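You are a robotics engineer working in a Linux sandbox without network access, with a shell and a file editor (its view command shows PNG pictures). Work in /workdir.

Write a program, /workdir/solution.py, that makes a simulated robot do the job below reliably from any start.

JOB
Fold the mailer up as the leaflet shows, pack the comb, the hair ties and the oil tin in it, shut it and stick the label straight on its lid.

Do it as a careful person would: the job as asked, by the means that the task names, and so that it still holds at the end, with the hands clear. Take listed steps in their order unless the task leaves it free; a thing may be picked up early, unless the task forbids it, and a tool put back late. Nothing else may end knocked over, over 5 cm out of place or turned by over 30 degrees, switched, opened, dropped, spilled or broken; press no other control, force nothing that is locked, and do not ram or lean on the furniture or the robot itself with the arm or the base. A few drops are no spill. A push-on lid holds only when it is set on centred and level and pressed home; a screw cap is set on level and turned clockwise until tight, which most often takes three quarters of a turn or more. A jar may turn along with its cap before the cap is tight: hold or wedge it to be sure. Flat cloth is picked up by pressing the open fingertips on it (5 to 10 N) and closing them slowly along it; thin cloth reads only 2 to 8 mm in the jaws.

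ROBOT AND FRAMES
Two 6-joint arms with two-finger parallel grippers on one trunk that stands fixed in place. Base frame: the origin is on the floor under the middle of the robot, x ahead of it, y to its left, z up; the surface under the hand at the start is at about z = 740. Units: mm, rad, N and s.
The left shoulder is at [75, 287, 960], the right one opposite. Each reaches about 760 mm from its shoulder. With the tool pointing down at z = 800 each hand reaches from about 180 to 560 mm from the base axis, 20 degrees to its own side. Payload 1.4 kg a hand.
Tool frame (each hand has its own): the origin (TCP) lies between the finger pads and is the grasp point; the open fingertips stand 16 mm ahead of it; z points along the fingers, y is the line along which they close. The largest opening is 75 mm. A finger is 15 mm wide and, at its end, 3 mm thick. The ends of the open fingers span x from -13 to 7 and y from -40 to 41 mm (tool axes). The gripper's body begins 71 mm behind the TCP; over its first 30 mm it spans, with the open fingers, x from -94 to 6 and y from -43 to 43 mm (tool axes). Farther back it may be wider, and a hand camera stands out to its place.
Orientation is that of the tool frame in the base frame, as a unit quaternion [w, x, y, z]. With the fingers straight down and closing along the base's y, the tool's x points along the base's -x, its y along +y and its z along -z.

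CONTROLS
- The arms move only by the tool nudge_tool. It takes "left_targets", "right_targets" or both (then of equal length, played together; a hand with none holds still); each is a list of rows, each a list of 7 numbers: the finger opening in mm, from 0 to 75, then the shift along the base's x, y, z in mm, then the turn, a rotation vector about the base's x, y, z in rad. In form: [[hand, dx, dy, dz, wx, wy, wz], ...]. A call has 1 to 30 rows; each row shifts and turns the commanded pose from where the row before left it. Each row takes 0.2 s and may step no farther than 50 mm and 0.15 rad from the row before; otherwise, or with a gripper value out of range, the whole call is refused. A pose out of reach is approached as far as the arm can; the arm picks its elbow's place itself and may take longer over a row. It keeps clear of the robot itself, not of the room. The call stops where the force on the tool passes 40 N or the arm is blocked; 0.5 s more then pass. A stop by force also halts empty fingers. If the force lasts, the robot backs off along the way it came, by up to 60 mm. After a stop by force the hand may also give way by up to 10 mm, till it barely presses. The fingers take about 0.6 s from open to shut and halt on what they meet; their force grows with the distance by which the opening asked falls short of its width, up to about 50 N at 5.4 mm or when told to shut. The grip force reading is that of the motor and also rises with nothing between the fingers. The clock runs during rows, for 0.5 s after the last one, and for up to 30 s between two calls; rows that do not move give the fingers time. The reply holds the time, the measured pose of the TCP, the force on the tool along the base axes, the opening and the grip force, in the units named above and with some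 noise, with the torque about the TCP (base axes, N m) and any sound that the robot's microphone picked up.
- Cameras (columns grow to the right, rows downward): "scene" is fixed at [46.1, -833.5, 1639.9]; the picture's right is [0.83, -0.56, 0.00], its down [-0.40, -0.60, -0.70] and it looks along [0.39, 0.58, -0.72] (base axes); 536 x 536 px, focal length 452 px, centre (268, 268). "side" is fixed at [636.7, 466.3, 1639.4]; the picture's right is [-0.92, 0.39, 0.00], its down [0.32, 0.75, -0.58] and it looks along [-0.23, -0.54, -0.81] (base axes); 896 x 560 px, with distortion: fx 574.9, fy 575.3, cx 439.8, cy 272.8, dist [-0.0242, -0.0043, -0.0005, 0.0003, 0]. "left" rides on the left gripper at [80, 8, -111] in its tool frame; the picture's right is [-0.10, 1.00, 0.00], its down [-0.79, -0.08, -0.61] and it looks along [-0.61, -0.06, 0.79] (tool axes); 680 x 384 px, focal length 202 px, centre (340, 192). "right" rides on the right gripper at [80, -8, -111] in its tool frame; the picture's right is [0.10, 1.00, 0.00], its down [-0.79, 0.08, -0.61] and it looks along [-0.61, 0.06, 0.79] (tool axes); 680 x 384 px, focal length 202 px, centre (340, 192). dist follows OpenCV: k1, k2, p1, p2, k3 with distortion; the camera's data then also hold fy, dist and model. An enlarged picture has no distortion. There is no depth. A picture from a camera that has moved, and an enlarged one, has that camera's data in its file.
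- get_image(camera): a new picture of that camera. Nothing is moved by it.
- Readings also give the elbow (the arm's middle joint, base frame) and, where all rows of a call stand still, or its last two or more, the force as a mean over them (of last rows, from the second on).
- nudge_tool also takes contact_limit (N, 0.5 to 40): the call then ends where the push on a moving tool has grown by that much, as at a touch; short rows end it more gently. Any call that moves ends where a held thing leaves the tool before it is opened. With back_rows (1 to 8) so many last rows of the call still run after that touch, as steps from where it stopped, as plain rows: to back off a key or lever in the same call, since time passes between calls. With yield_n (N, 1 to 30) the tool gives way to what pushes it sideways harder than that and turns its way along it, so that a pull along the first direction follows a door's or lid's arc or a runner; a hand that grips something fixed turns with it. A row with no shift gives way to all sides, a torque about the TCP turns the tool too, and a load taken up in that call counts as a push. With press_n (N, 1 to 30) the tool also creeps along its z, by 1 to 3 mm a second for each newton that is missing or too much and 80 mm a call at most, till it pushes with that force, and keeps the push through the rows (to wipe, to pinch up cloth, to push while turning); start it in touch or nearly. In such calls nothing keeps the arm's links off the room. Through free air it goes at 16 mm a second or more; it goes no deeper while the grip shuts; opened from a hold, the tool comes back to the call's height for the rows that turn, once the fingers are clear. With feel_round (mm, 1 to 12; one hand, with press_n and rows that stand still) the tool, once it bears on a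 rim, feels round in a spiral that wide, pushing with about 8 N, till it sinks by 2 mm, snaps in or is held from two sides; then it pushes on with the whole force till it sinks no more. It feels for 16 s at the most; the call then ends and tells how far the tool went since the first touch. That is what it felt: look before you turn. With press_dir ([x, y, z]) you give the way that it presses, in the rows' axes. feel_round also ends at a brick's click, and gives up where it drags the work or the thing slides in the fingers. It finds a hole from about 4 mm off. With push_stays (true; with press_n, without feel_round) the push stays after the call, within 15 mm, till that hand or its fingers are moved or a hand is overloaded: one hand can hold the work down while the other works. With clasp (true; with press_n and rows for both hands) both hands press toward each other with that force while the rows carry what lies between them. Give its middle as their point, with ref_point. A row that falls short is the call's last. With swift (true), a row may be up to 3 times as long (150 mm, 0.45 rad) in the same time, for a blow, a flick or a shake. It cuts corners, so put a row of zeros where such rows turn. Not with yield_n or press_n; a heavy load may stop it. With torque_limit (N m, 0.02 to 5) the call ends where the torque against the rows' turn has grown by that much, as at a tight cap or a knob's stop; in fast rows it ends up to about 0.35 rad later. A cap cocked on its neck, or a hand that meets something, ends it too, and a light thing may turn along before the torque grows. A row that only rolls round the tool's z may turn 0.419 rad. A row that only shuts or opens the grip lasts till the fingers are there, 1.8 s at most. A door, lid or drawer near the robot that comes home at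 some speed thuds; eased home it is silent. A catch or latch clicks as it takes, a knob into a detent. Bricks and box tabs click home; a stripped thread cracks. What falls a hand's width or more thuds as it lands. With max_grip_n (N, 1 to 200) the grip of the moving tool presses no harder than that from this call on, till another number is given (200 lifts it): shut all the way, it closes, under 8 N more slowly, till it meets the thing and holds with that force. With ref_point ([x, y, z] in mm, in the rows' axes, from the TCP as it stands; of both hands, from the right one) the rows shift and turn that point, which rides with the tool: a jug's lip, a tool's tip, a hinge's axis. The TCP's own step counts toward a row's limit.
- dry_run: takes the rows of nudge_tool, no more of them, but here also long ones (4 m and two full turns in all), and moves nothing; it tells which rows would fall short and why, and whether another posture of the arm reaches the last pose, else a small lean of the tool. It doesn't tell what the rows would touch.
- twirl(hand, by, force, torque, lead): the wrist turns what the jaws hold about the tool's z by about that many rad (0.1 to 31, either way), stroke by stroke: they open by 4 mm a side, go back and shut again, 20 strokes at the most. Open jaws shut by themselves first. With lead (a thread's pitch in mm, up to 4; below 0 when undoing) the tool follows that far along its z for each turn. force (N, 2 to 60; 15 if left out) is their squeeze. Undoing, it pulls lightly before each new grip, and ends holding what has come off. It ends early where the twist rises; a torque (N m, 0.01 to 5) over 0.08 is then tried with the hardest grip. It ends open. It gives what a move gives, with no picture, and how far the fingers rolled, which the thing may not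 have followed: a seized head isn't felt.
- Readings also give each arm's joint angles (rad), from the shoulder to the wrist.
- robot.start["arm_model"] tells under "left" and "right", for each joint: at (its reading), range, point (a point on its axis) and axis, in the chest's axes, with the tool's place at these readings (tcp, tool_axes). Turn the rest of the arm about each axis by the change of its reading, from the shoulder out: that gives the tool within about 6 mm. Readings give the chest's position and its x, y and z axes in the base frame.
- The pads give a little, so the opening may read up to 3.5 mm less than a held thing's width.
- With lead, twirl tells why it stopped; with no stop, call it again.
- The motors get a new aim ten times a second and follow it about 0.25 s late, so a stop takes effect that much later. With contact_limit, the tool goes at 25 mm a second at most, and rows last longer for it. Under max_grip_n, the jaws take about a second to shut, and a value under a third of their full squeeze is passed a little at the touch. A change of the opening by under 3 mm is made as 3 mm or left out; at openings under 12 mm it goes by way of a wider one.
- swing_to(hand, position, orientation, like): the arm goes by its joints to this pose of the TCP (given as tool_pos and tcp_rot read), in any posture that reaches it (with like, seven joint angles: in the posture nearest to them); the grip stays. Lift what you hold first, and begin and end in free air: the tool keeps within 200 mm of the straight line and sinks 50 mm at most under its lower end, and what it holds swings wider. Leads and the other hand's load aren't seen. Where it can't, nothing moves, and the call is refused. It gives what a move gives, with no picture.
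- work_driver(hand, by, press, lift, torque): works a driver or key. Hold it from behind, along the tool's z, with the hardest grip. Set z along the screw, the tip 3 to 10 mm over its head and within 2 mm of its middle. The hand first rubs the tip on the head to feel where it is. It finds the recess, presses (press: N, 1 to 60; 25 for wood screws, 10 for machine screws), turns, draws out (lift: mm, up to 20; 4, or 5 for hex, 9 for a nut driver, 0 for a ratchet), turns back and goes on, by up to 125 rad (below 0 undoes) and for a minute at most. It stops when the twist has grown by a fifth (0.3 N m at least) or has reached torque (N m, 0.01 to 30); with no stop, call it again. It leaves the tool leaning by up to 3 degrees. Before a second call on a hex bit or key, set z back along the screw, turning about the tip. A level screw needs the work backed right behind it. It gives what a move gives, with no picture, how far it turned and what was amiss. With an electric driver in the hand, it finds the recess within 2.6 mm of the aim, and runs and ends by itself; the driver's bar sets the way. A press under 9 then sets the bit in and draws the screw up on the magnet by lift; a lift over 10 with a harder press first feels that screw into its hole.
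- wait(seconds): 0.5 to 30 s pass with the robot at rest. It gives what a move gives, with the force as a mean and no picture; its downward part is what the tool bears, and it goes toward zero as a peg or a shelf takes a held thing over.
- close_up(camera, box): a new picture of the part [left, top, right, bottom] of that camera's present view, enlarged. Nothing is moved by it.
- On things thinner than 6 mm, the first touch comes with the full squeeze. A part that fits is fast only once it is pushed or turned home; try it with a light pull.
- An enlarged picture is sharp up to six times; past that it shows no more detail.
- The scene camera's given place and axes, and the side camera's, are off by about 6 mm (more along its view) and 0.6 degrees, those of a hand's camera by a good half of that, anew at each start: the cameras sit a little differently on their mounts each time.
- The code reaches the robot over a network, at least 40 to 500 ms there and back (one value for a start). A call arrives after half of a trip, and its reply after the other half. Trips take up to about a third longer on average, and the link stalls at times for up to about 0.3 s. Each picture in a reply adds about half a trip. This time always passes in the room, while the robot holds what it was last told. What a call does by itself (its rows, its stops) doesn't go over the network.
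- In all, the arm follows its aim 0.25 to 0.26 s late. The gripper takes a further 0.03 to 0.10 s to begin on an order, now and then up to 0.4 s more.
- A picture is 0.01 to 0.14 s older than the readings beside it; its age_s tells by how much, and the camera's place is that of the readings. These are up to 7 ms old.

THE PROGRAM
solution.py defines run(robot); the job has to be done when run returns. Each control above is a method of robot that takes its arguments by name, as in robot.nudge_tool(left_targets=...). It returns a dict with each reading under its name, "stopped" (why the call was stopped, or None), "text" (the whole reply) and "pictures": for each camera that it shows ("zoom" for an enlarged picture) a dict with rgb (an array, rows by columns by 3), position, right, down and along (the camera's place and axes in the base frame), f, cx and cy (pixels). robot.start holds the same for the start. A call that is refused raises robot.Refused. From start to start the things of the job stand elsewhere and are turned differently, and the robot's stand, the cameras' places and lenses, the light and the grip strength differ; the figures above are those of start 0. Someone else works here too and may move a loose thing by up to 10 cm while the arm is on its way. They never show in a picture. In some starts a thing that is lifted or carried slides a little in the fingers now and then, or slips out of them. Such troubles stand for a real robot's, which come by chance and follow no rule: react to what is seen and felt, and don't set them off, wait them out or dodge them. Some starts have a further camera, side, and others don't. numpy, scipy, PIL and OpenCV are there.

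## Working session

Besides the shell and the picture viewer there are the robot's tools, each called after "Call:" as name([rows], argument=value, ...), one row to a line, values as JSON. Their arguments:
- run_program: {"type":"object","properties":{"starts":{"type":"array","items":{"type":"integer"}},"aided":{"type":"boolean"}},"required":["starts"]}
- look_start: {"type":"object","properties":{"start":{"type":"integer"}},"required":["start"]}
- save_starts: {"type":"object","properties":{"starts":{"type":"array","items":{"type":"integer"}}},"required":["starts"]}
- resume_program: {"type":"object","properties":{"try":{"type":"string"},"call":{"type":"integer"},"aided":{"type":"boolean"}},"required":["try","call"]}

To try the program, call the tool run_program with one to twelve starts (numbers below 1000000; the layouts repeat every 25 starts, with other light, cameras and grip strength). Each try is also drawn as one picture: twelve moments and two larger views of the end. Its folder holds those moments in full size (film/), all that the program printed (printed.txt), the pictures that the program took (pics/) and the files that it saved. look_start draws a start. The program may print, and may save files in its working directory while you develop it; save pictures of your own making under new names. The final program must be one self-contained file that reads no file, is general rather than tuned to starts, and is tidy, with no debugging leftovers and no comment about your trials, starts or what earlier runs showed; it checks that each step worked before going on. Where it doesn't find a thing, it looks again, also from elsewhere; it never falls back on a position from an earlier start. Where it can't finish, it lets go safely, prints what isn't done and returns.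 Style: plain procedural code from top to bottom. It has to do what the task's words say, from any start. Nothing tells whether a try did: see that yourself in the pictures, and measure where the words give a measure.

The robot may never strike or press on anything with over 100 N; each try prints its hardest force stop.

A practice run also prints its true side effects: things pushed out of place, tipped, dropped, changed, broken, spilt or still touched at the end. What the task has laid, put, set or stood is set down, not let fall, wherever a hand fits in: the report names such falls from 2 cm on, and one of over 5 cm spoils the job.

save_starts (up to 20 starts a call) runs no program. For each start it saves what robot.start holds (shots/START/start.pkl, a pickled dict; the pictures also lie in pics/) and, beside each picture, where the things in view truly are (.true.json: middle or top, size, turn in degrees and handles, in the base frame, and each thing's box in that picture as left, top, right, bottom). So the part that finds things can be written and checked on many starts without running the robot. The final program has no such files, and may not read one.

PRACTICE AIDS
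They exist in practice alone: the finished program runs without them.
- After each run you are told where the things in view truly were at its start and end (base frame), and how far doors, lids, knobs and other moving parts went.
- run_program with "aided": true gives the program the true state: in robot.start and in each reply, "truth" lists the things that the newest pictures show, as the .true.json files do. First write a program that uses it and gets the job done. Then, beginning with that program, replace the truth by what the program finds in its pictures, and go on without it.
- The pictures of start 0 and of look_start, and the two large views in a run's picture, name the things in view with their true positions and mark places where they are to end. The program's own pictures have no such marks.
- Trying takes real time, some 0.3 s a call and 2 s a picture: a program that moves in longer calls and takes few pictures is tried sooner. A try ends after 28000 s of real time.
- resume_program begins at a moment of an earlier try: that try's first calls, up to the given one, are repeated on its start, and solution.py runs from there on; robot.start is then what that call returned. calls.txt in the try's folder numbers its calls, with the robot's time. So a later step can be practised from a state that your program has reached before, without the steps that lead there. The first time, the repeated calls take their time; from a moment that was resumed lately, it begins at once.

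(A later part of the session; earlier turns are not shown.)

```bash
cd /workdir; python3 tools/log.py 088 | sed -E 's/\|[0-9]+\/[0-9]+ (finding th|putting go|front wall|back wall|right ears|right side|left ears|left side|wings) ?//g; s/STOPPED stopped in //g' | cut -c1-700
```

```text
== 088_start300
{242/340 row 3 (left hand): the force on t} |565/960 packing {610/1033 IN comb [-2 38 0] 751.0 0} {631/1074 IN hair ties [ 21 -16 0] 751.0 0} {655/1116 IN oil tin [-48 -17 147] 752.0 0} |733/1276 shutting l {783/1379 row 6 (left hand): the held thin} |797/1414 label {875/1526 LABEL end [18 -1 -1] 2 [804.0, 808.0] bw=91 fw=89 l} |876/1533 end
== 088_start301
{150 s0.37 err 0,-3,1} {231/264 row 3 (left hand): the force on t} |552/824 packing {599/888 IN comb [-16 34 4] 751.0 0} {620/924 IN hair ties [ 27 -15 0] 751.0 0} {641/957 IN oil tin [-46 -16 87] 752.0 0} |719/1102 shutting l {769/1197 row 7 (left hand): the held thin} |783/1230 label {862/1335 LABEL end [23 -3 0] 2 [804.0, 808.0] bw=91 fw=89 ll} |863/1340 end
== 088_start302
{142 s0.08 err -62,53,43} {200/285 row 27 (left hand): the force on } |519/891 packing {560/960 IN comb [ -3 38 180] 751.0 0} {585/1004 IN hair ties [ 29 -14 -180] 751.0 0} {609/1046 IN oil tin [-45 -16 118] 752.0 0} |697/1229 shutting l |762/1368 label {845/1483 LABEL end [24 -4 -1] 2 [804.0, 808.0] fw=89 lwt=82 } |845/1483 end
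== 088_start303
{206/315 row 9 (left hand): the force on t} |577/1035 packing {622/1112 IN comb [ 1 37 180] 751.0 0} {645/1154 IN hair ties [ 30 -16 0] 751.0 0} {667/1196 IN oil tin [-44 -17 -37] 752.0 0} |745/1362 shutting l |808/1502 label {894/1629 LABEL end [21 -3 -1] 2 [804.0, 808.0] bw=91 fw=89 l} |895/1636 end
== 088_start304
{168 s0.08 err -60,51,44} |600/904 packing {641/965 IN comb [ -2 38 180] 751.0 0} {666/1006 IN hair ties [ 24 -16 -1] 751.0 0} {687/1042 IN oil tin [-46 -15 -32] 752.0 0} |765/1188 shutting l |828/1317 label {909/1421 LABEL end [16 -2 -2] 2 [804.0, 808.0] bw=91 fw=89 l} |910/1426 end
== 088_start305
{197/291 row 3 (left hand): the force on t} {203/311 row 30 (left hand): the force on } |587/1069 packing {631/1146 IN comb [ 1 37 0] 751.0 0} {655/1193 IN hair ties [ 31 -16 180] 751.0 0} {678/1238 IN oil tin [-43 -15 177] 752.0 0} |757/1410 shutting l |820/1552 label {909/1680 LABEL end [22 -4 2] 2 [804.0, 808.0] fw=89 lid=91 r} |909/1680 end
== 088_start307
{194/272 row 3 (left hand): the force on t} |514/883 packing {558/954 IN comb [ 3 37 180] 751.0 0} {579/993 TEXT ["left hand out of reach, approached as far as } {583/999 IN hair ties [ 26 -16 -1] 751.0 0} {604/1037 IN oil tin [-44 -16 -49] 752.0 0} |682/1198 shutting l {730/1294 row 10 (left hand): the held thi} |746/1334 label {831/1453 LABEL end [19 0 1] 2 [804.0, 808.0] bw=91 fw=89 llw} |832/1460 end
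== 088_start308
{506/785 TEXT ['left hand out of reach, approached as far as } |532/822 packing {577/887 IN comb [-1 38 0] 751.0 0} {601/926 IN hair ties [ 25 -14 0] 751.0 0} {622/961 IN oil tin [-41 -17 40] 752.0 0} |701/1109 shutting l {749/1197 row 10 (left hand): the held thi} |765/1235 label {840/1325 LABEL end [21 -3 -1] 2 [804.0, 808.0] fw=89 lwt=82 } |841/1328 end
== 088_start309
{187 s0.10 err -64,28,-18} {620/1026 row 7 (left hand): the force on } {672 s0.46 err 1,1,0} {676 s0.54 err 2,0,-1} {713/1194 FAILED the left side the left side does not lock ['<lambda>', 'roll_side', 'insist']}
== 088_start313
{191/343 row 26 (left hand): the force on } {217/399 row 30 (left hand): the force on } {239/444 row 14 (left hand): the force on } |539/1126 packing {631/1283 IN comb [-10 37 0] 751.0 0} {654/1333 IN hair ties [ 25 -17 179] 751.0 0} {677/1383 IN oil tin [-44 -17 -95] 752.0 0} |755/1572 shutting l |818/1730 label {904/1873 LABEL end [19 -3 1] 2 [804.0, 808.0] fw=89 lid=91 r} |904/1873 end
== 088_start322
|517/882 packing {559/950 IN comb [ 1 37 0] 751.0 0} {581/992 IN hair ties [ 29 -15 1] 751.0 0} {606/1036 IN oil tin [-41 -16 -52] 752.0 0} |684/1195 shutting l |747/1328 label {828/1437 LABEL end [21 -2 0] 2 [804.0, 808.0] fw=89 lid=91 r} |828/1437 end
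== 088_start323
{229/284 row 2 (left hand): the force on t} {314/430 row 9 (right hand): the arm was b} |559/855 packing {604/919 IN comb [ 2 37 180] 751.0 0} {627/958 IN hair ties [ 28 -14 180] 751.0 0} {651/997 IN oil tin [-44 -16 39] 752.0 0} |729/1143 shutting l |793/1271 label {882/1378 LABEL end [20 -5 5] 2 [804.0, 808.0] bw=91 fw=89 ll} |883/1383 end
```

```bash
cd /workdir && wc -c dev/*.py && python3 tools/log.py 088_start309 'MARK the left ears' | head -150
```

```text
 3130 dev/box.py
 1472 dev/cal.py
  412 dev/cal22.py
 5082 dev/dbg.py
    1 dev/exp.py
 2881 dev/goods.py
 8411 dev/j1.py
16914 dev/j2.py
 7114 dev/j3.py
 5013 dev/j4.py
 2379 dev/kin.py
 1189 dev/main.py
14358 dev/mot.py
 7479 dev/see.py
11489 dev/vis.py
87324 total
== 088_start309
532/846 MARK the left ears cpu 30 19:10:28
540/861 wall r [57 -65 42] e [-1 -4 0] F [-1 0 4] w 2.5 o [0 -1 2] B [0 -2 -1] bw=88 fw=88 lfe=-14 rbe=90 rfe=90 riw=86 row=90 rwt=93
542/869 dragged r [60 -65 41] e [2 -4 -1] F [0 -1 18] w 2.5 o [0 0 3] B [0 -3 -1] bw=88 fw=89 rbe=90 rfe=90 riw=86 row=90 rwt=93
546/869 LOOK49 scrilesi r8 n716 s0.87 b0.9 mv [1 -3 0] err [1 0 1] 
548/877 at l [-139 87 21] e [-8 6 -2] F [-3 2 -1] w 0.0 o [3 -4 -1] B [0 0 -1] fw=89 lbe=-18 rbe=90 rfe=90 riw=86 row=90 rwt=93
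551/892 held l [-63 33 26] e [1 3 4] F [-1 -2 2] w 0.0 o [3 -4 -1] B [0 0 -1] bw=88 fw=89 lbe=143 lfe=-14 rfe=90 riw=87 row=90 rwt=93
553/897 off l [-135 22 35] e [1 1 1] F [1 0 -2] w 0.0 o [3 -4 -1] B [0 0 -1] fw=89 lbe=85 lfe=-14 rfe=90 riw=87 row=90 rwt=93
558/904 LOOK50 scrilesi r8 n678 s0.86 b0.9 mv [0 0 0] err [0 0 0] backE- 87(2)
560/911 dragged r [60 -64 41] e [2 -4 -1] F [1 0 18] w 2.5 o [0 -1 0] B [2 -3 -1] bw=88 fw=89 lfe=-14 rbe=90 rfe=90 riw=87 row=90 rwt=93
564/911 LOOK51 scrilesi r8 n882 s0.88 b0.9 mv [2 -3 -1] err [0 0 0] 
566/920 at l [-128 -85 35] e [0 -2 0] F [-3 -1 0] w 0.0 o [2 -4 -1] B [0 0 0] fw=89 lfe=-14 rbe=90 rfe=90 riw=87 row=90 rwt=93
568/934 held l [-62 -41 37] e [4 -9 1] F [-1 -1 1] w 0.0 o [2 -4 -1] B [0 0 0] fw=89 lbe=85 lfe=156 rbe=90 rfe=90 riw=87 row=90 rwt=93
570/938 off l [-136 -23 47] e [0 0 0] F [2 2 -2] w 0.0 o [2 -4 -1] B [0 0 0] fw=89 lbe=85 lfe=93 rfe=90 riw=87 row=90 rwt=93
575/943 LOOK52 scrilesi r8 n840 s0.85 b0.9 mv [0 0 0] err [1 0 0] frontE- 96(1)/93
575/943 MARK the left side cpu 34 19:12:56
585/966 tipped r [66 -60 47] e [2 -2 0] F [-1 2 -1] w 2.5 o [-2 -1 -1] B [3 1 0] bw=88 fw=89 rbe=90 rfe=90 riw=87 row=90 rwt=93
586/969 under l [-227 -23 15] e [-7 1 -3] F [-4 0 1] w 11.8 o [10 -3 -3] B [15 2 -2] bw=88 fw=89 low=2 rbe=90 rfe=90 riw=87 row=90 rwt=93
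587/970 down l [-226 -23 14] e [-6 1 -4] F [-3 0 2] w 11.8 o [19 -6 -1] B [14 0 -2] bw=88 fw=90 liw=2 low=4 lwt=3 rbe=90 rfe=90 riw=87 row=90 rwt=93
591/970 LOOK54 scrilesi r8 n709 s0.89 b0.9 mv [14 0 -2] err [0 0 0] outer- 3(0)/4 top- 3(3)/3 inner- 3(3)/2
593/982 curled l [-106 -34 42] e [-21 -8 -7] F [-1 1 3] w 66.2 o [19 -6 -1] B [0 1 0] fw=90 lbe=85 lfe=92 liw=116 lwt=10 rfe=90 riw=87 row=90 rwt=93
597/982 LOOK55 scrilesi r8 n645 s0.73 b0.9 mv [1 1 0] err [0 0 0] outer- 83(1)/2 top- 63(2)/10 inner- 64(2)/117
598/985 a -85,-24,48 e -7,-4,0 F -3,-3,1 w 45.5 0.0 B 0,0,0 fw=89 liw=134 low=15 lwt=8
599/989 b -90,-28,15 e -4,-8,-3 F 0,-2,7 w 30.0 0.1 B 0,0,0 fw=89 liw=72 low=11
600/992 squeezed -95,-23,7 e 0,-3,-4 F 3,3,0 w 2.0 50.6 B 0,0,0 fw=89 liw=72 low=11
601/994 up -96,-23,39 e -1,-3,1 F 0,-1,-1 w 11.0 0.0 B -1,0,0 fw=89 liw=72 low=11
605/1001 slid 20 -104,-33,2 e -9,-13,-22 F 1,3,11 w 7.8 0.1 B -3,-1,0 fw=88 liw=71
608/1008 risen -103,-21,97 e 2,-1,2 F 0,-1,-2 w 70.5 0.2 B -3,-1,0 fw=89 liw=71
612/1008 LOOK56 scrilesi r8 n679 s0.70 b0.9 mv [-4 -1 1] err [0 0 1] outer- 103(1) top- 63(6) inner- 75(14)/71
615/1016 pressed l [-98 -30 57] e [-7 -10 -11] F [1 1 17] w 0.0 o [16 -5 -1] B [-1 0 -1] fw=90 lbe=85 lfe=72 liw=71 low=6 rfe=90 riw=87 row=90 rwt=93
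620/1026 STOPPED stopped in row 7 (left hand): the force on the tool passed its limit at 40 N (the readings
621/1028 pressed l [-129 -20 29] e [-38 -25 -39] F [0 2 1] w 0.0 o [16 -6 -1] B [-1 -1 0] fw=90 lbe=85 lfe=32 liw=70 low=3 rfe=90 riw=87 row=90 rwt=92
626/1040 pressed l [-148 -78 5] e [-57 -50 -63] F [-1 0 1] w 0.0 o [16 -6 -1] B [-2 -1 0] fw=89 lfe=-21 liw=65 low=6 rbe=90 rfe=90 riw=87 row=90 rwt=92
632/1045 LOOK57 scrilesi r8 n715 s0.71 b0.9 mv [-1 -1 0] err [1 0 0] frontE- 85(3)/-7 outer- 102(1) top- 63(7) inner- 75(14)/65
634/1051 at -77,-30,78 e 1,0,0 F 0,0,2 w 75.0 0.0 B -1,0,0 fw=89 low=6
635/1059 again -65,-19,59 e 14,1,4 F -3,-3,0 w 48.0 0.1 B -1,0,0 fw=89 low=6
639/1059 LOOK58 scrilesi r8 n653 s0.74 b0.9 mv [-1 0 0] err [0 0 0] frontE- 85(3)/-7 outer- 98(1)/6
640/1061 a -73,-21,48 e 5,-1,0 F 1,0,2 w 45.0 0.1 B 0,0,0 fw=89 low=6
641/1065 b -90,-27,11 e -4,-7,-7 F 1,0,2 w 28.0 0.0 B 0,0,0 fw=89 liw=65 low=6
642/1068 squeezed -93,-24,5 e 2,-4,-6 F 4,3,-1 w 0.0 39.6 B -1,0,0 fw=89 liw=65 low=6
643/1070 up -92,-23,38 e 3,-3,0 F -1,-1,-3 w 11.0 0.1 B -2,0,0 fw=88 liw=65 low=6
646/1075 slid 18 -107,-34,5 e -12,-14,-23 F 2,4,8 w 7.2 0.3 B -2,0,1 fw=88 liw=65 low=6
649/1082 risen -101,-19,96 e 4,1,1 F 0,-1,-2 w 69.8 0.2 B -2,-1,1 fw=88 liw=65
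653/1082 LOOK59 scrilesi r8 n691 s0.69 b0.9 mv [-2 -1 1] err [1 0 0] frontE- 86(1)/-6 outer- 105(1) top- 58(7) inner- 75(14)/65
656/1090 pressed l [-146 -73 7] e [-55 -53 -61] F [0 1 1] w 0.0 o [13 -6 -2] B [-1 1 0] fw=88 lfe=-22 liw=65 low=6 rbe=90 rfe=90 riw=87 row=90 rwt=92
661/1101 pressed l [-141 -47 6] e [-50 -52 -62] F [1 0 1] w 0.0 o [13 -6 -2] B [-1 1 0] fw=88 lbe=84 liw=64 low=2 rfe=90 riw=87 row=90 rwt=92
666/1112 pressed l [-150 -81 6] e [-59 -53 -62] F [0 0 1] w 0.0 o [13 -6 -2] B [-1 1 0] fw=88 lfe=-16 liw=64 low=7 rbe=90 rfe=90 riw=87 row=90 rwt=92
672/1118 LOOK60 scrilesi r8 n438 s0.46 b1.0 mv [1 2 -1] err [1 1 0] frontE- 86(3)/40 outer- 88(2) top- 44(8) inner- 74(11)/64
676/1118 LOOK61 scrilesi r55 n556 s0.54 b1.0 mv [2 2 -1] err [2 0 -1] frontE- 87(3)/40 outer- 94(1) top- 51(9) inner- 75(14)/64
678/1126 at -83,-32,75 e 2,-2,-1 F 0,0,2 w 74.8 0.1 B -2,0,1 fw=89 liw=64 low=4
679/1134 again -66,-20,58 e 13,0,3 F -3,-2,1 w 47.8 0.1 B -3,0,1 fw=89 low=4
683/1134 LOOK62 scrilesi r8 n639 s0.72 b0.9 mv [-2 -1 1] err [1 0 0] frontE- 87(3)/40 outer- 93(1)/4
684/1136 a -74,-22,47 e 3,-2,-1 F -2,0,1 w 44.8 0.2 B -1,0,0 fw=89 low=4
685/1140 b -89,-28,11 e -3,-8,-8 F 0,1,2 w 30.8 0.0 B -1,-1,0 fw=89 low=3
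686/1143 squeezed -91,-26,6 e 4,-6,-5 F 4,2,0 w 0.0 38.5 B -1,-1,0 fw=88 liw=64 low=3
687/1146 up -92,-23,37 e 2,-3,-1 F 0,-1,-2 w 11.0 0.1 B -1,-1,0 fw=88 liw=64 low=3
691/1152 slid 20 -108,-36,3 e -13,-16,-21 F 1,3,12 w 8.0 0.1 B -2,-1,1 fw=88 liw=64
694/1159 risen -102,-20,96 e 3,1,1 F 0,0,-1 w 70.2 0.1 B -2,-1,1 fw=88 low=3
698/1159 LOOK63 scrilesi r8 n704 s0.69 b0.9 mv [-2 -1 1] err [0 0 0] frontE- 86(1)/4 outer- 103(1)/3 top- 61(6) inner- 75(14)/64
701/1167 pressed l [-146 -73 6] e [-55 -53 -62] F [-1 1 1] w 0.0 o [13 -6 -3] B [0 0 0] fw=88 lfe=-22 liw=64 low=6 rbe=90 rfe=90 riw=87 row=90 rwt=92
706/1178 pressed l [-142 -48 5] e [-51 -53 -63] F [0 0 1] w 0.0 o [12 -6 -3] B [0 1 -1] fw=88 lbe=84 lfe=-3 liw=63 rfe=90 riw=87 row=90 rwt=92
711/1189 pressed l [-151 -81 6] e [-60 -53 -62] F [-1 0 1] w 0.0 o [12 -6 -3] B [0 1 -1] fw=88 lfe=-8 liw=63 low=7 rbe=90 rfe=90 riw=87 row=90 rwt=92
713/1194 FAILED the left side the left side does not lock ['<lambda>', 'roll_side', 'insist']
```

```bash
cd /workdir && cat dev/j2.py
```

```text
CREASE=0.021
def against(B,name,bends,p,angle,z,x,rest=0):
    """The waypoint that holds a panel at this angle against its crease, with the fingertips on its outer face at p."""
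    _,at,out,outline=PANELS[name]; F=panel_frame(name,{**bends,name:angle}); length=np.ptp(outline@A(out[1],-out[0]))
    force=CREASE*length*np.clip(angle-rest,0,0.4*angle+8.4)/((A(p)-at)@out)
    return hand(B,pt(F,(*p,-2.5)),z,x,push=F[:3,2]*force)
def along(plan,angle):
    """A plan's other columns, at this value of its first."""
    plan=A(plan); return [np.interp(angle,plan[:,0],column) for column in plan.T[1:]]
def anchor(h,p,z,x,w,force):
    """Pins the blank to the table with one hand."""
    swing(**{h:hand(S['B'],(*p,83),z,x,w)}); g=hand(look(),(*p,3),z,x,w)
    move(15,0,**{h:shifted(g,(0,0,7))}); move(3,1,**{h:[g,dict(g,push=A(0,0,-force))]}); rep('anchor',h)
def lever_front(x,dip):
    """One finger bears on the base, the other bites the front wall's edge in its notch, and the hand rolls about the first."""
    h='left'
    def at(roll,w,push=24): return hand(S['B'],(x,min(-48,w-117.5),3),lean(-90,roll),toward(180),w,(0,1,0),(0,0,-push))
    swing(2,left=shifted(at(dip,75),(0,0,60))); look(); g=at(dip,75,0)
    move(12,2,left=[shifted(g,(0,0,40)),shifted(g,(0,0,9))]); trim(h); move(3,0,left=[g,at(dip,75)])
    for steps in ((72,69,66),(63,),(60,)):
        move(3,2,left=[at(dip,w) for w in steps]); rp('closed',h)
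        if S['r']['left_finger_force']>8: break
    move(2,1,left=at(dip+4,steps[-1])); rp('lifted',h); w=max(grip(h,44,13,2)-3,54); rp('grip',h)
    move(3,1,left=[dict(at(roll,w,push),w=44) for roll,w,push in ((14,w,25),(28,55,22),(42,54,18))]); rp('rolled',h); hold(7)
    grip(h,62,200,0); move(8,0,left=[way(mix(aim(h),g['G'],0.15,g['pivot']),62,pivot=g['pivot']),shifted(g,(0,0,70),w=75)])
def push_front(rest):
    """Gets a fingertip under the lifted front wall and pushes it upright."""
    anchor('left',(50,40),lean(-50,30),toward(180),0,18); B=look(); low=np.clip(48*np.sin(np.radians(rest))-2,8,20); edge=-59-65*np.cos(np.radians(rest))
    def free(y,z,x=78): return hand(B,(x,y,z),lean(85,30),toward(-5))
    def push(a,rest=rest): return against(B,'front',{},(78,-116),a,lean(85,30+a/9),toward(-5),rest)
    swing(right=free(edge-13,70)); move(10,1,right=[free(edge-13,low),free(edge+1,low)]); rep('under','right')
    move(6,1,right=[push(a) for a in np.linspace(rest+6,102,8)]); rep('pushed','right'); hold(4)
    move(10,0,right=[push(a,60) for a in (80,60,45)]+[free(-125,35),free(-125,100,85)]); lift_off('left'); withdraw('right')
def overbend_front(rest,top):
    """Pinches the front wall and bends it well over, so that it springs back upright."""
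    h='left'; B1,B2=bench(340,70,-42),bench(365,50,-55); rest+=4
    def pinch(B,a,w=0,r=40,down=0): return dict(hand(B@panel_frame('front',{'front':a}),(25,-59-r,1.5),(0,1,0),(-1,0,0),w),push=A(0,0,-down))
    swing(2,left=pinch(S['B'],rest,50,105)); B=look(); move(10,2,left=[pinch(B,rest,50,90),pinch(B,rest,50)]); rep('round',h)
    if grip(h,0,200,3)>1.2:
        move(8,1,left=[pinch(between(B,B1,1.6*t),a,down=max(0,a-90)/12) for t in np.linspace(.2,1,5) for a in [rest+t*(135-rest)]]); rep('135',h)
        move(5,2,left=pinch(B1,top,down=9)); rep('top',h); hold(8); rep('held',h); say('hand angle',np.degrees(np.arccos((B1[:3,:3].T@here(h)[:3,2])[1])))
        move(8,2,left=[pinch(B1,135,down=3),pinch(B1,115,down=1),pinch(B1,92),pinch(B2,90)]); S['B']=B=B2; rest=90
        S['bends'].update({('front ear',s):-14 for s in (1,-1)})
    grip(h,40,200,1); move(15,0,left=pinch(B,rest,40,110)); rep('off',h)
def raise_front():
    """Stands the front wall up."""
    angle,top=0,152
    for attempt in range(22):
        if angle<14:
            slide(bench(375,50,-50)); withdraw('right'); lever_front((0,0,0,-2,2)[attempt%5],(-4,-4,-5,-3)[attempt%4])
            angle=bend('front',18,10,'right')
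        elif angle<42: push_front(angle); angle=bend('front',48,14,'right')
        elif angle<85 and top<158: overbend_front(angle,top); angle=bend('front',80,12,'right'); top+=3*(angle>75)
        else: break
    insist(angle>82,'the front wall will not stand')
def on_wall(F,w=0,down=0,up=0):
    """The grip on the front wall, near the end that is away from the work."""
    return shifted(hand(F@T(None,(0,-59,0))@T(Rx(2)),(-58,0,42),lean(0,22),toward(180),w),(0,0,up),push=A(0,0,-down))
def take_wall(h):
    """Takes hold of the mailer by its front wall."""
    for _ in range(4):
        swing(2,**{h:on_wall(mirror(S['B'],-SIDE[h]),44,up=60)}); F=mirror(look(),-SIDE[h])
        move(12,2,**{h:[on_wall(F,44,up=45),on_wall(F,44)]})
        if 1.2<grip(h,0,200,2)<6: return rep('wall',h)
        leave_wall(h); look(free=(h,),reach=15)
    raise RuntimeError('the front wall cannot be gripped')
def leave_wall(h):
    move(8,0,**{h:way(aim(h))}); grip(h,36,200,1); move(15,0,**{h:way(aim(h)@T(None,(0,0,-50)))})
def drag(h,B1,down=0):
    """Draws the mailer by its front wall to a place, and holds it down there."""
    B=S['B']; move(12,3,**{h:[on_wall(mirror(between(B,B1,t),-SIDE[h]),up=5) for t in (0,0.25,0.5,0.75,1)]}); S['B']=B1
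    move(4,2,**{h:[on_wall(mirror(B1,-SIDE[h]),down=force) for force in (0,down)]})
    rep('dragged',h)
def bring(h,B1,down=0):
    """Takes the front wall in this hand and draws the mailer to a place."""
    withdraw(OTHER[h]); take_wall(h); drag(h,B1,down)
def tipped(F,angle,edge): return F@T(None,(-edge,0,0))@T(Ry(-angle))@T(None,(edge,0,0))
def pull_back(rest):
    """Tips the blank so that the lid's left wing comes off the table, and pulls the back wall up by that wing."""
    h='left'; bring('right',bench(354,55,-52)); F=mirror(look(free=('left',)),-1); U=tipped(F,8,150); held=mirror(bench(354,55,-52),-1)
    def pinch(wall,wing,twist,w=0,out=0): return hand(F@panel_frame(('wing',1),{'back':wall,('wing',1):wing}),(120+out,193,1.5),Rz(twist)@A(-1,0,0),Rz(twist)@A(0,-1,0),w)
    def pull(wall,wing,twist,rest=0):
        g=pinch(wall,wing,twist); M=F@panel_frame('back',{'back':wall})
        return dict(g,push=M[:3,2]*np.clip((wall-rest)*0.06,0,2.6),pivot=pt(np.linalg.inv(g['G'])@M,(120,124,1.5)))
    move(8,1,right=on_wall(tipped(held,8,150))); rep('tipped','right')
    g=hand(U@panel_frame('back',{'back':rest}),(122,193,4),lean(180,73),toward(-90),40); away=F[:3,0]
    swing(left=shifted(g,away*50+(0,0,60))); move(12,2,left=[shifted(g,away*45+(0,0,8)),g]); rep('round',h)
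    if not 1.2<grip(h,0,15,3)<6:
        grip(h,40,200,1); move(12,1,left=shifted(g,away*55+(0,0,10))); move(8,1,right=on_wall(held)); return leave_wall('right')
    move(8,1,right=on_wall(held),left=pinch(max(8,rest),22,0)); rep('down',h); leave_wall('right')
    S['bends'].update({'back':max(8,rest),('wing',-1):22}); anchor('right',(-58,21),lean(144,35),toward(-11),0,18); F=mirror(look(),-1)
    move(8,1,left=[pull(*k) for k in ((30,16,0),(45,10,7),(60,5,15),(75,0,22),(92,-2,28)) if k[0]>rest]); hold(6); rep('raised',h)
    move(8,1,left=[pull(70,2,20,50),pull(50,6,10,50)]); grip(h,30,200,1); move(10,1,left=pinch(50,6,10,30,60)); rep('let go',h)
    lift_off('right',by=90); S['bends']['wing',-1]=9
BEHIND=((45,-47,66,.45),(60,-48,64,.3),(75,-50,60,.1),(90,-50,55,0),(110,-45,45,0),(130,-45,35,0),(150,-45,25,0))
def overbend_back(sink):
    """Pins the blank, gets a fingertip behind the back wall and presses that well over, until the tip has sunk so far."""
    h='left'; anchor('right',(199,-8),lean(0,0),toward(-90),58,25); B=look()
    def free(p,az,tilt,dip=0): return hand(B,p,lean(az,tilt),toward(az-90)-(0,0,dip))
    def push(a,rest=44,down=0):
        az,tilt,dip=along(BEHIND,a); g=against(B,'back',{},(np.interp(a,(48,62),(-50,20)),116),a,lean(az,tilt),toward(az-90)-(0,0,dip),rest)
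        return dict(g,push=g['push']-A(0,0,down+np.interp(a,(60,90,120),(0,1.2,0))))
    swing(left=free((-190,150,60),-10,65))
    move(10,1,left=[free((-170,140,24),-10,62),free((-120,130,24),-28,63,.25),free((-80,116,28),-40,65,.45),free((-50,104,32),-47,66,.45)]); rep('under',h)
    move(6,2,left=[push(a) for a in (49,55,62)]); rep('slid',h)
    move(6,1,left=[push(a,down=max(0,a-110)/12) for a in (*range(70,140,10),139)]); rep('pushed',h)
    if math.dist(pt(here(h),TIP),pt(aim(h),TIP))<22:
        move(6,2,left=push(143,down=12)); rep('press',h); level=pt(here(h),TIP)[2]
        for down in np.arange(14,22,0.7):
            move(6,2,left=push(143,down=down))
            if level-pt(here(h),TIP)[2]>sink: break
        rep('press %d'%down,h); move(6,1,left=push(148,down=5)); hold(12); rep('held',h)
        S['bends'].update({('back ear',s):-12 for s in (1,-1)})
    move(10,1,left=[push(a,88) for a in (135,120,100,85,70)]); move(15,0,left=free((-150,140,60),-25,60)); rise(120,30,h); lift_off('right'); rep('done',h)
def raise_back():
    """Stands the back wall up, with the lid on it."""
    angle,sink=0,5.3
    for _ in range(6):
        if angle<35: pull_back(angle); angle=bend('back',35,15,'right')
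        elif angle<80:
            if offset(S['B'],bench(354,55,-52))[0]>25: bring('right',bench(354,55,-52)); leave_wall('right')
            overbend_back(sink); angle=bend('back',78,14,'right'); sink+=angle>70
        else: break
    insist(angle>76,'the back wall will not stand'); look({(end+' ear',s):(-10,6) for end in ('front','back') for s in (1,-1)})
EARS={('back','right'):((358,150,-105),42,22,((-22,192,64,-60),(5,192,64,-63),(25,190,63,-70),(45,187,62,-70),(65,180,62,-60),(85,170,62,-45),(105,160,56,-30),(125,150,50,-30),(145,140,50,-42))),
      ('back','left'):((375,-70,-75),42,22,((-22,190,62,-48),(5,190,62,-48),(25,182,57,-48),(45,172,52,-46),(65,162,50,-45),(85,160,50,-32),(105,160,50,-30),(125,150,50,-30),(145,150,55,-30)))}
FRONT_EAR=40,34,((-30,160,40,-15),(10,162,42,-13),(45,170,45,-7),(80,180,45,0),(115,185,45,4),(150,190,42,7))
ROLL_AT={'right':(378,130,-90),'left':(385,-65,-88)}
EARS.update({('front',h):(ROLL_AT[h],*FRONT_EAR) for h in HANDS})
def slant(az,tilt,roll):
    """Pointing direction and camera side: at no roll the camera hangs under the hand."""
    z=lean(az,tilt); return z,rot(z*np.radians(roll))@lean(az,tilt-90)
def sweep_ear(h,end,top):
    """Pushes an ear round with a fingertip, well past square, while the other hand holds the mailer."""
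    _,r,u,plan=EARS[end,h]; F=mirror(S['B'],SIDE[h]); back=end=='back'; walls={'front':88,'back':np.clip(S['bends']['back'],82,88)}
    def tip(a,rest=0,out=0,up=0):
        g=against(F,(end+' ear',1),walls,(95+r+out,(59+u)*(1 if back else -1)),a,*slant(*along(plan,a)),rest)
        return shifted(g,(0,0,up*back),push=g['push'])
    first=min(plan[0][0],S['bends'][end+' ear',SIDE[h]]-12)
    swing(**{h:tip(first-6,out=28)}); move(12,1,**{h:tip(first)}); rep('at',h)
    move(7,1,**{h:[tip(a,up=np.interp(a,(-10,40,90,130),(0,6,4,-3))) for a in np.linspace(10,top,12)]}); hold(7); rep('held',h)
    move(7,1,**{h:[tip(a,88,up=up) for a,up in ((130,-8),(110,-13),(92,-13))]})
    move(10,0,**{h:[tip(72,88,up=-8),shifted(tip(72,88),F[:3,0]*25+(0,0,10))]}); rep('off',h)
def fold_ears(h):
    """Folds in the two ears on this hand's side; the other hand is left holding the front wall."""
    withdraw(h); take_wall(OTHER[h])
    for end in ('back','front'):
        name=end+' ear',SIDE[h]; drag(OTHER[h],bench(*EARS[end,h][0]),14); look(free=(h,))
        for top in (142,147,152):
            sweep_ear(h,end,top); S['bends'][name]=88; withdraw(h)
            if bend(name,87,42)>76: break
        insist(S['bends'][name]>70,f'the {h} {end} ear will not stay in'); S['bends'][name]=88
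def clear_wing(h):
    """Pushes a wing that leans forward back in line with the lid."""
    F=mirror(S['B'],SIDE[h])
    def tip(y,x=135): return hand(F,(x,y,138),lean(125,55),toward(-60))
    swing(**{h:tip(20,150)}); move(8,2,**{h:[tip(45),tip(76)]}); hold(5); move(8,1,**{h:[tip(45),tip(30,160)]}); S['bends']['wing',SIDE[h]]=0
CURL=((8,8,50,12),(20,25,50,12),(35,45,42,12),(50,60,25,25),(65,70,5,60),(78,85,0,75),(86,105,0,75),(88,122,0,66))
def side_bends(s,outer,top,inner): return {('outer',s):outer,('top',s):top,('inner',s):inner}
def curl_side(h):
    """Tips the mailer, gets a finger under the side's far end and rolls it up and over the ears."""
    o=OTHER[h]; F=mirror(S['B'],SIDE[h]); R=Rx(27); held=mirror(bench(*ROLL_AT[h]),SIDE[h])
    def finger(outer,over,tilt,w):
        M=panel_frame(('inner',1),side_bends(1,outer,over/2,over/2))
        return hand(F,pt(M,(218,-26,-2)),R@lean(180,tilt),R@toward(-90),w,(-1,0,1),M[:3,2]*min(2.5,over/50))
    g=finger(*CURL[0]); swing(**{h:shifted(g,F[:3,0]*40+(0,0,45))}); move(8,1,**{o:on_wall(tipped(held,8.5,100))}); rep('tipped',o)
    move(12,2,**{h:[shifted(g,F[:3,0]*30),g]}); rep('under',h)
    move(8,1,**{o:on_wall(held,down=12)}); rep('down',h); F=mirror(look({n:(a,5) for n,a in side_bends(SIDE[h],8,1,1).items()}),SIDE[h])
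    move(6,1,**{h:[finger(*k) for k in CURL[1:]]}); rep('curled',h); S['bends'].update(side_bends(SIDE[h],88,65,65))
def curl_again(h):
    """Rolls a side that has sprung open back over the ears: the outer finger raises it, then the inner one comes down on it."""
    F=mirror(S['B'],SIDE[h]); first=S['bends']['outer',SIDE[h]]-8
    def finger(outer,tilt,w,out=0):
        M=panel_frame(('outer',1),{('outer',1):outer})
        return hand(F,pt(M,(152,-20,-2-out)),Rx(24)@lean(180,tilt),Rx(24)@toward(-90),w,(1,0,0),M[:3,2]*1.5*(out==0))
    swing(**{h:shifted(finger(first,40,75,8),(0,0,50))}); move(8,1,**{h:finger(first,40,75,8)}); rp('at',h)
    move(5,1,**{h:[finger(*k) for k in ((first+8,40,75),(72,36,75),(88,32,70),(89,15,58),(89,0,48))]}); rp('again',h)
    S['bends'].update(side_bends(SIDE[h],88,65,65))
def right_wall(h):
    """Pinches the folded back ear and draws the back wall upright by it."""
    F=mirror(S['B'],SIDE[h]); sag=np.clip(S['bends']['back'],74,86)
    def pinch(wall,w,up=0,down=0):
        R=Rx(wall-54); p=pt(panel_frame(('back ear',1),{'back':wall,('back ear',1):90}),(135,91,1.5))
        return hand(F,p+R@A(0,0,up),R@lean(0,0),R@toward(-90),w,push=(0,0,-down))
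    swing(**{h:pinch(sag,40,60)}); move(8,2,**{h:pinch(sag,40)}); rp('round',h)
    if 1.2<grip(h,0,200,2)<6: rp('got',h); move(4,2,**{h:[pinch(90,0),pinch(92,0,down=4)]}); rp('righted',h); hold(3); move(4,1,**{h:pinch(90,0)})
    grip(h,30,200,1); rp('open',h); move(10,0,**{h:pinch(90,30,60)}); rp('off',h)
def lock_side(h):
    """Shuts the hand on the rolled side while it slides down it, which takes the tabs to their slots, and draws them in."""
    F=mirror(look(),SIDE[h]); home=S['clicks']+2
    def astride(w,z,down=0,out=0): return hand(F,(100+out,-20,z),Rx(24)@lean(0,0),Rx(24)@toward(-90),w,(1,0,0),(0,0,-down))
    move(5,1,**{h:astride(45,48)}); rp('a',h)
    move(3,2,**{h:[astride(34,38,3),astride(29,18,3)]}); rp('b',h)
    move(2,3,**{h:[astride(24,13,4),astride(15,11,4),dict(astride(10,11,4),w=0)]}); rp('squeezed',h)
    move(4,2,**{h:[astride(11,14),astride(11,38)]}); rp('up',h); move(3,3,**{h:dict(astride(10,38),w=7.7)})
    for z,down in ((32,8),(28,14),(24,18),(20,20)):
        if S['clicks']>=home or pt(here(h),TIP)[2]<TABLE+12: break
        move(2,1,**{h:dict(astride(10,z,down),w=7.7)})
    rp('slid %d'%down,h); move(3,1,**{h:way(here(h),7.7)})
    move(6,2,**{h:[astride(24,24,out=7),astride(70,30,out=40)]}); rise(65,15,h); rp('risen',h)
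def press_side(h,y):
    """Presses on the side's top until its tabs click home."""
    F=mirror(S['B'],SIDE[h])
    def top(z,force=0): return hand(F,(91,y,z),Rx(18)@lean(180,35),toward(-70),push=(0,0,-force))
    move(15,0,**{h:top(95)}); move(8,2,**{h:top(76)}); move(3,2,**{h:[top(70,1),top(68,17)]}); rep('pressed',h); hold(2)
    move(8,1,**{h:[top(70),top(110)]})
def roll_side(h):
    """Rolls one side over its ears and locks it, while the other hand holds the front wall."""
    s=SIDE[h]; home=S['clicks']+2; sprung={('outer',s):(70,16),('top',s):(55,16),('inner',s):(75,14)}
    if S['bends']['back']<87: right_wall(h); bend('back',85,4)
    if S['bends'].get(('wing',s),0)>3: clear_wing(h); look()
    for attempt in range(3):
        if attempt: look(sprung); curl_again(h)
        else: curl_side(h)
        lock_side(h)
        if S['clicks']>=home: S['bends'].update(side_bends(s,90,90,90)); look()
        else: look(sprung)
        for y in (-20,5,-28) if S['bends']['outer',s]>80 else ():
            press_side(h,y)
            if S['clicks']>=home: break
        if S['clicks']>=home: break
    insist(S['clicks']>=home,f'the {h} side does not lock'); S['bends'].update({'back':90,**side_bends(s,90,90,90)})
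    leave_wall(OTHER[h]); withdraw(h); insist(bend(('outer',s),85,12,h)>82,f'the {h} side does not stay locked')
    S['fast'].update({(name,s):90 for name in ('front ear','back ear','outer','top','inner')})
    if len(S['fast'])>5: S['fast'].update(front=90,back=90)
def fold_sides():
    for h in ('right','left'): fold_ears(h); roll_side(h)
```

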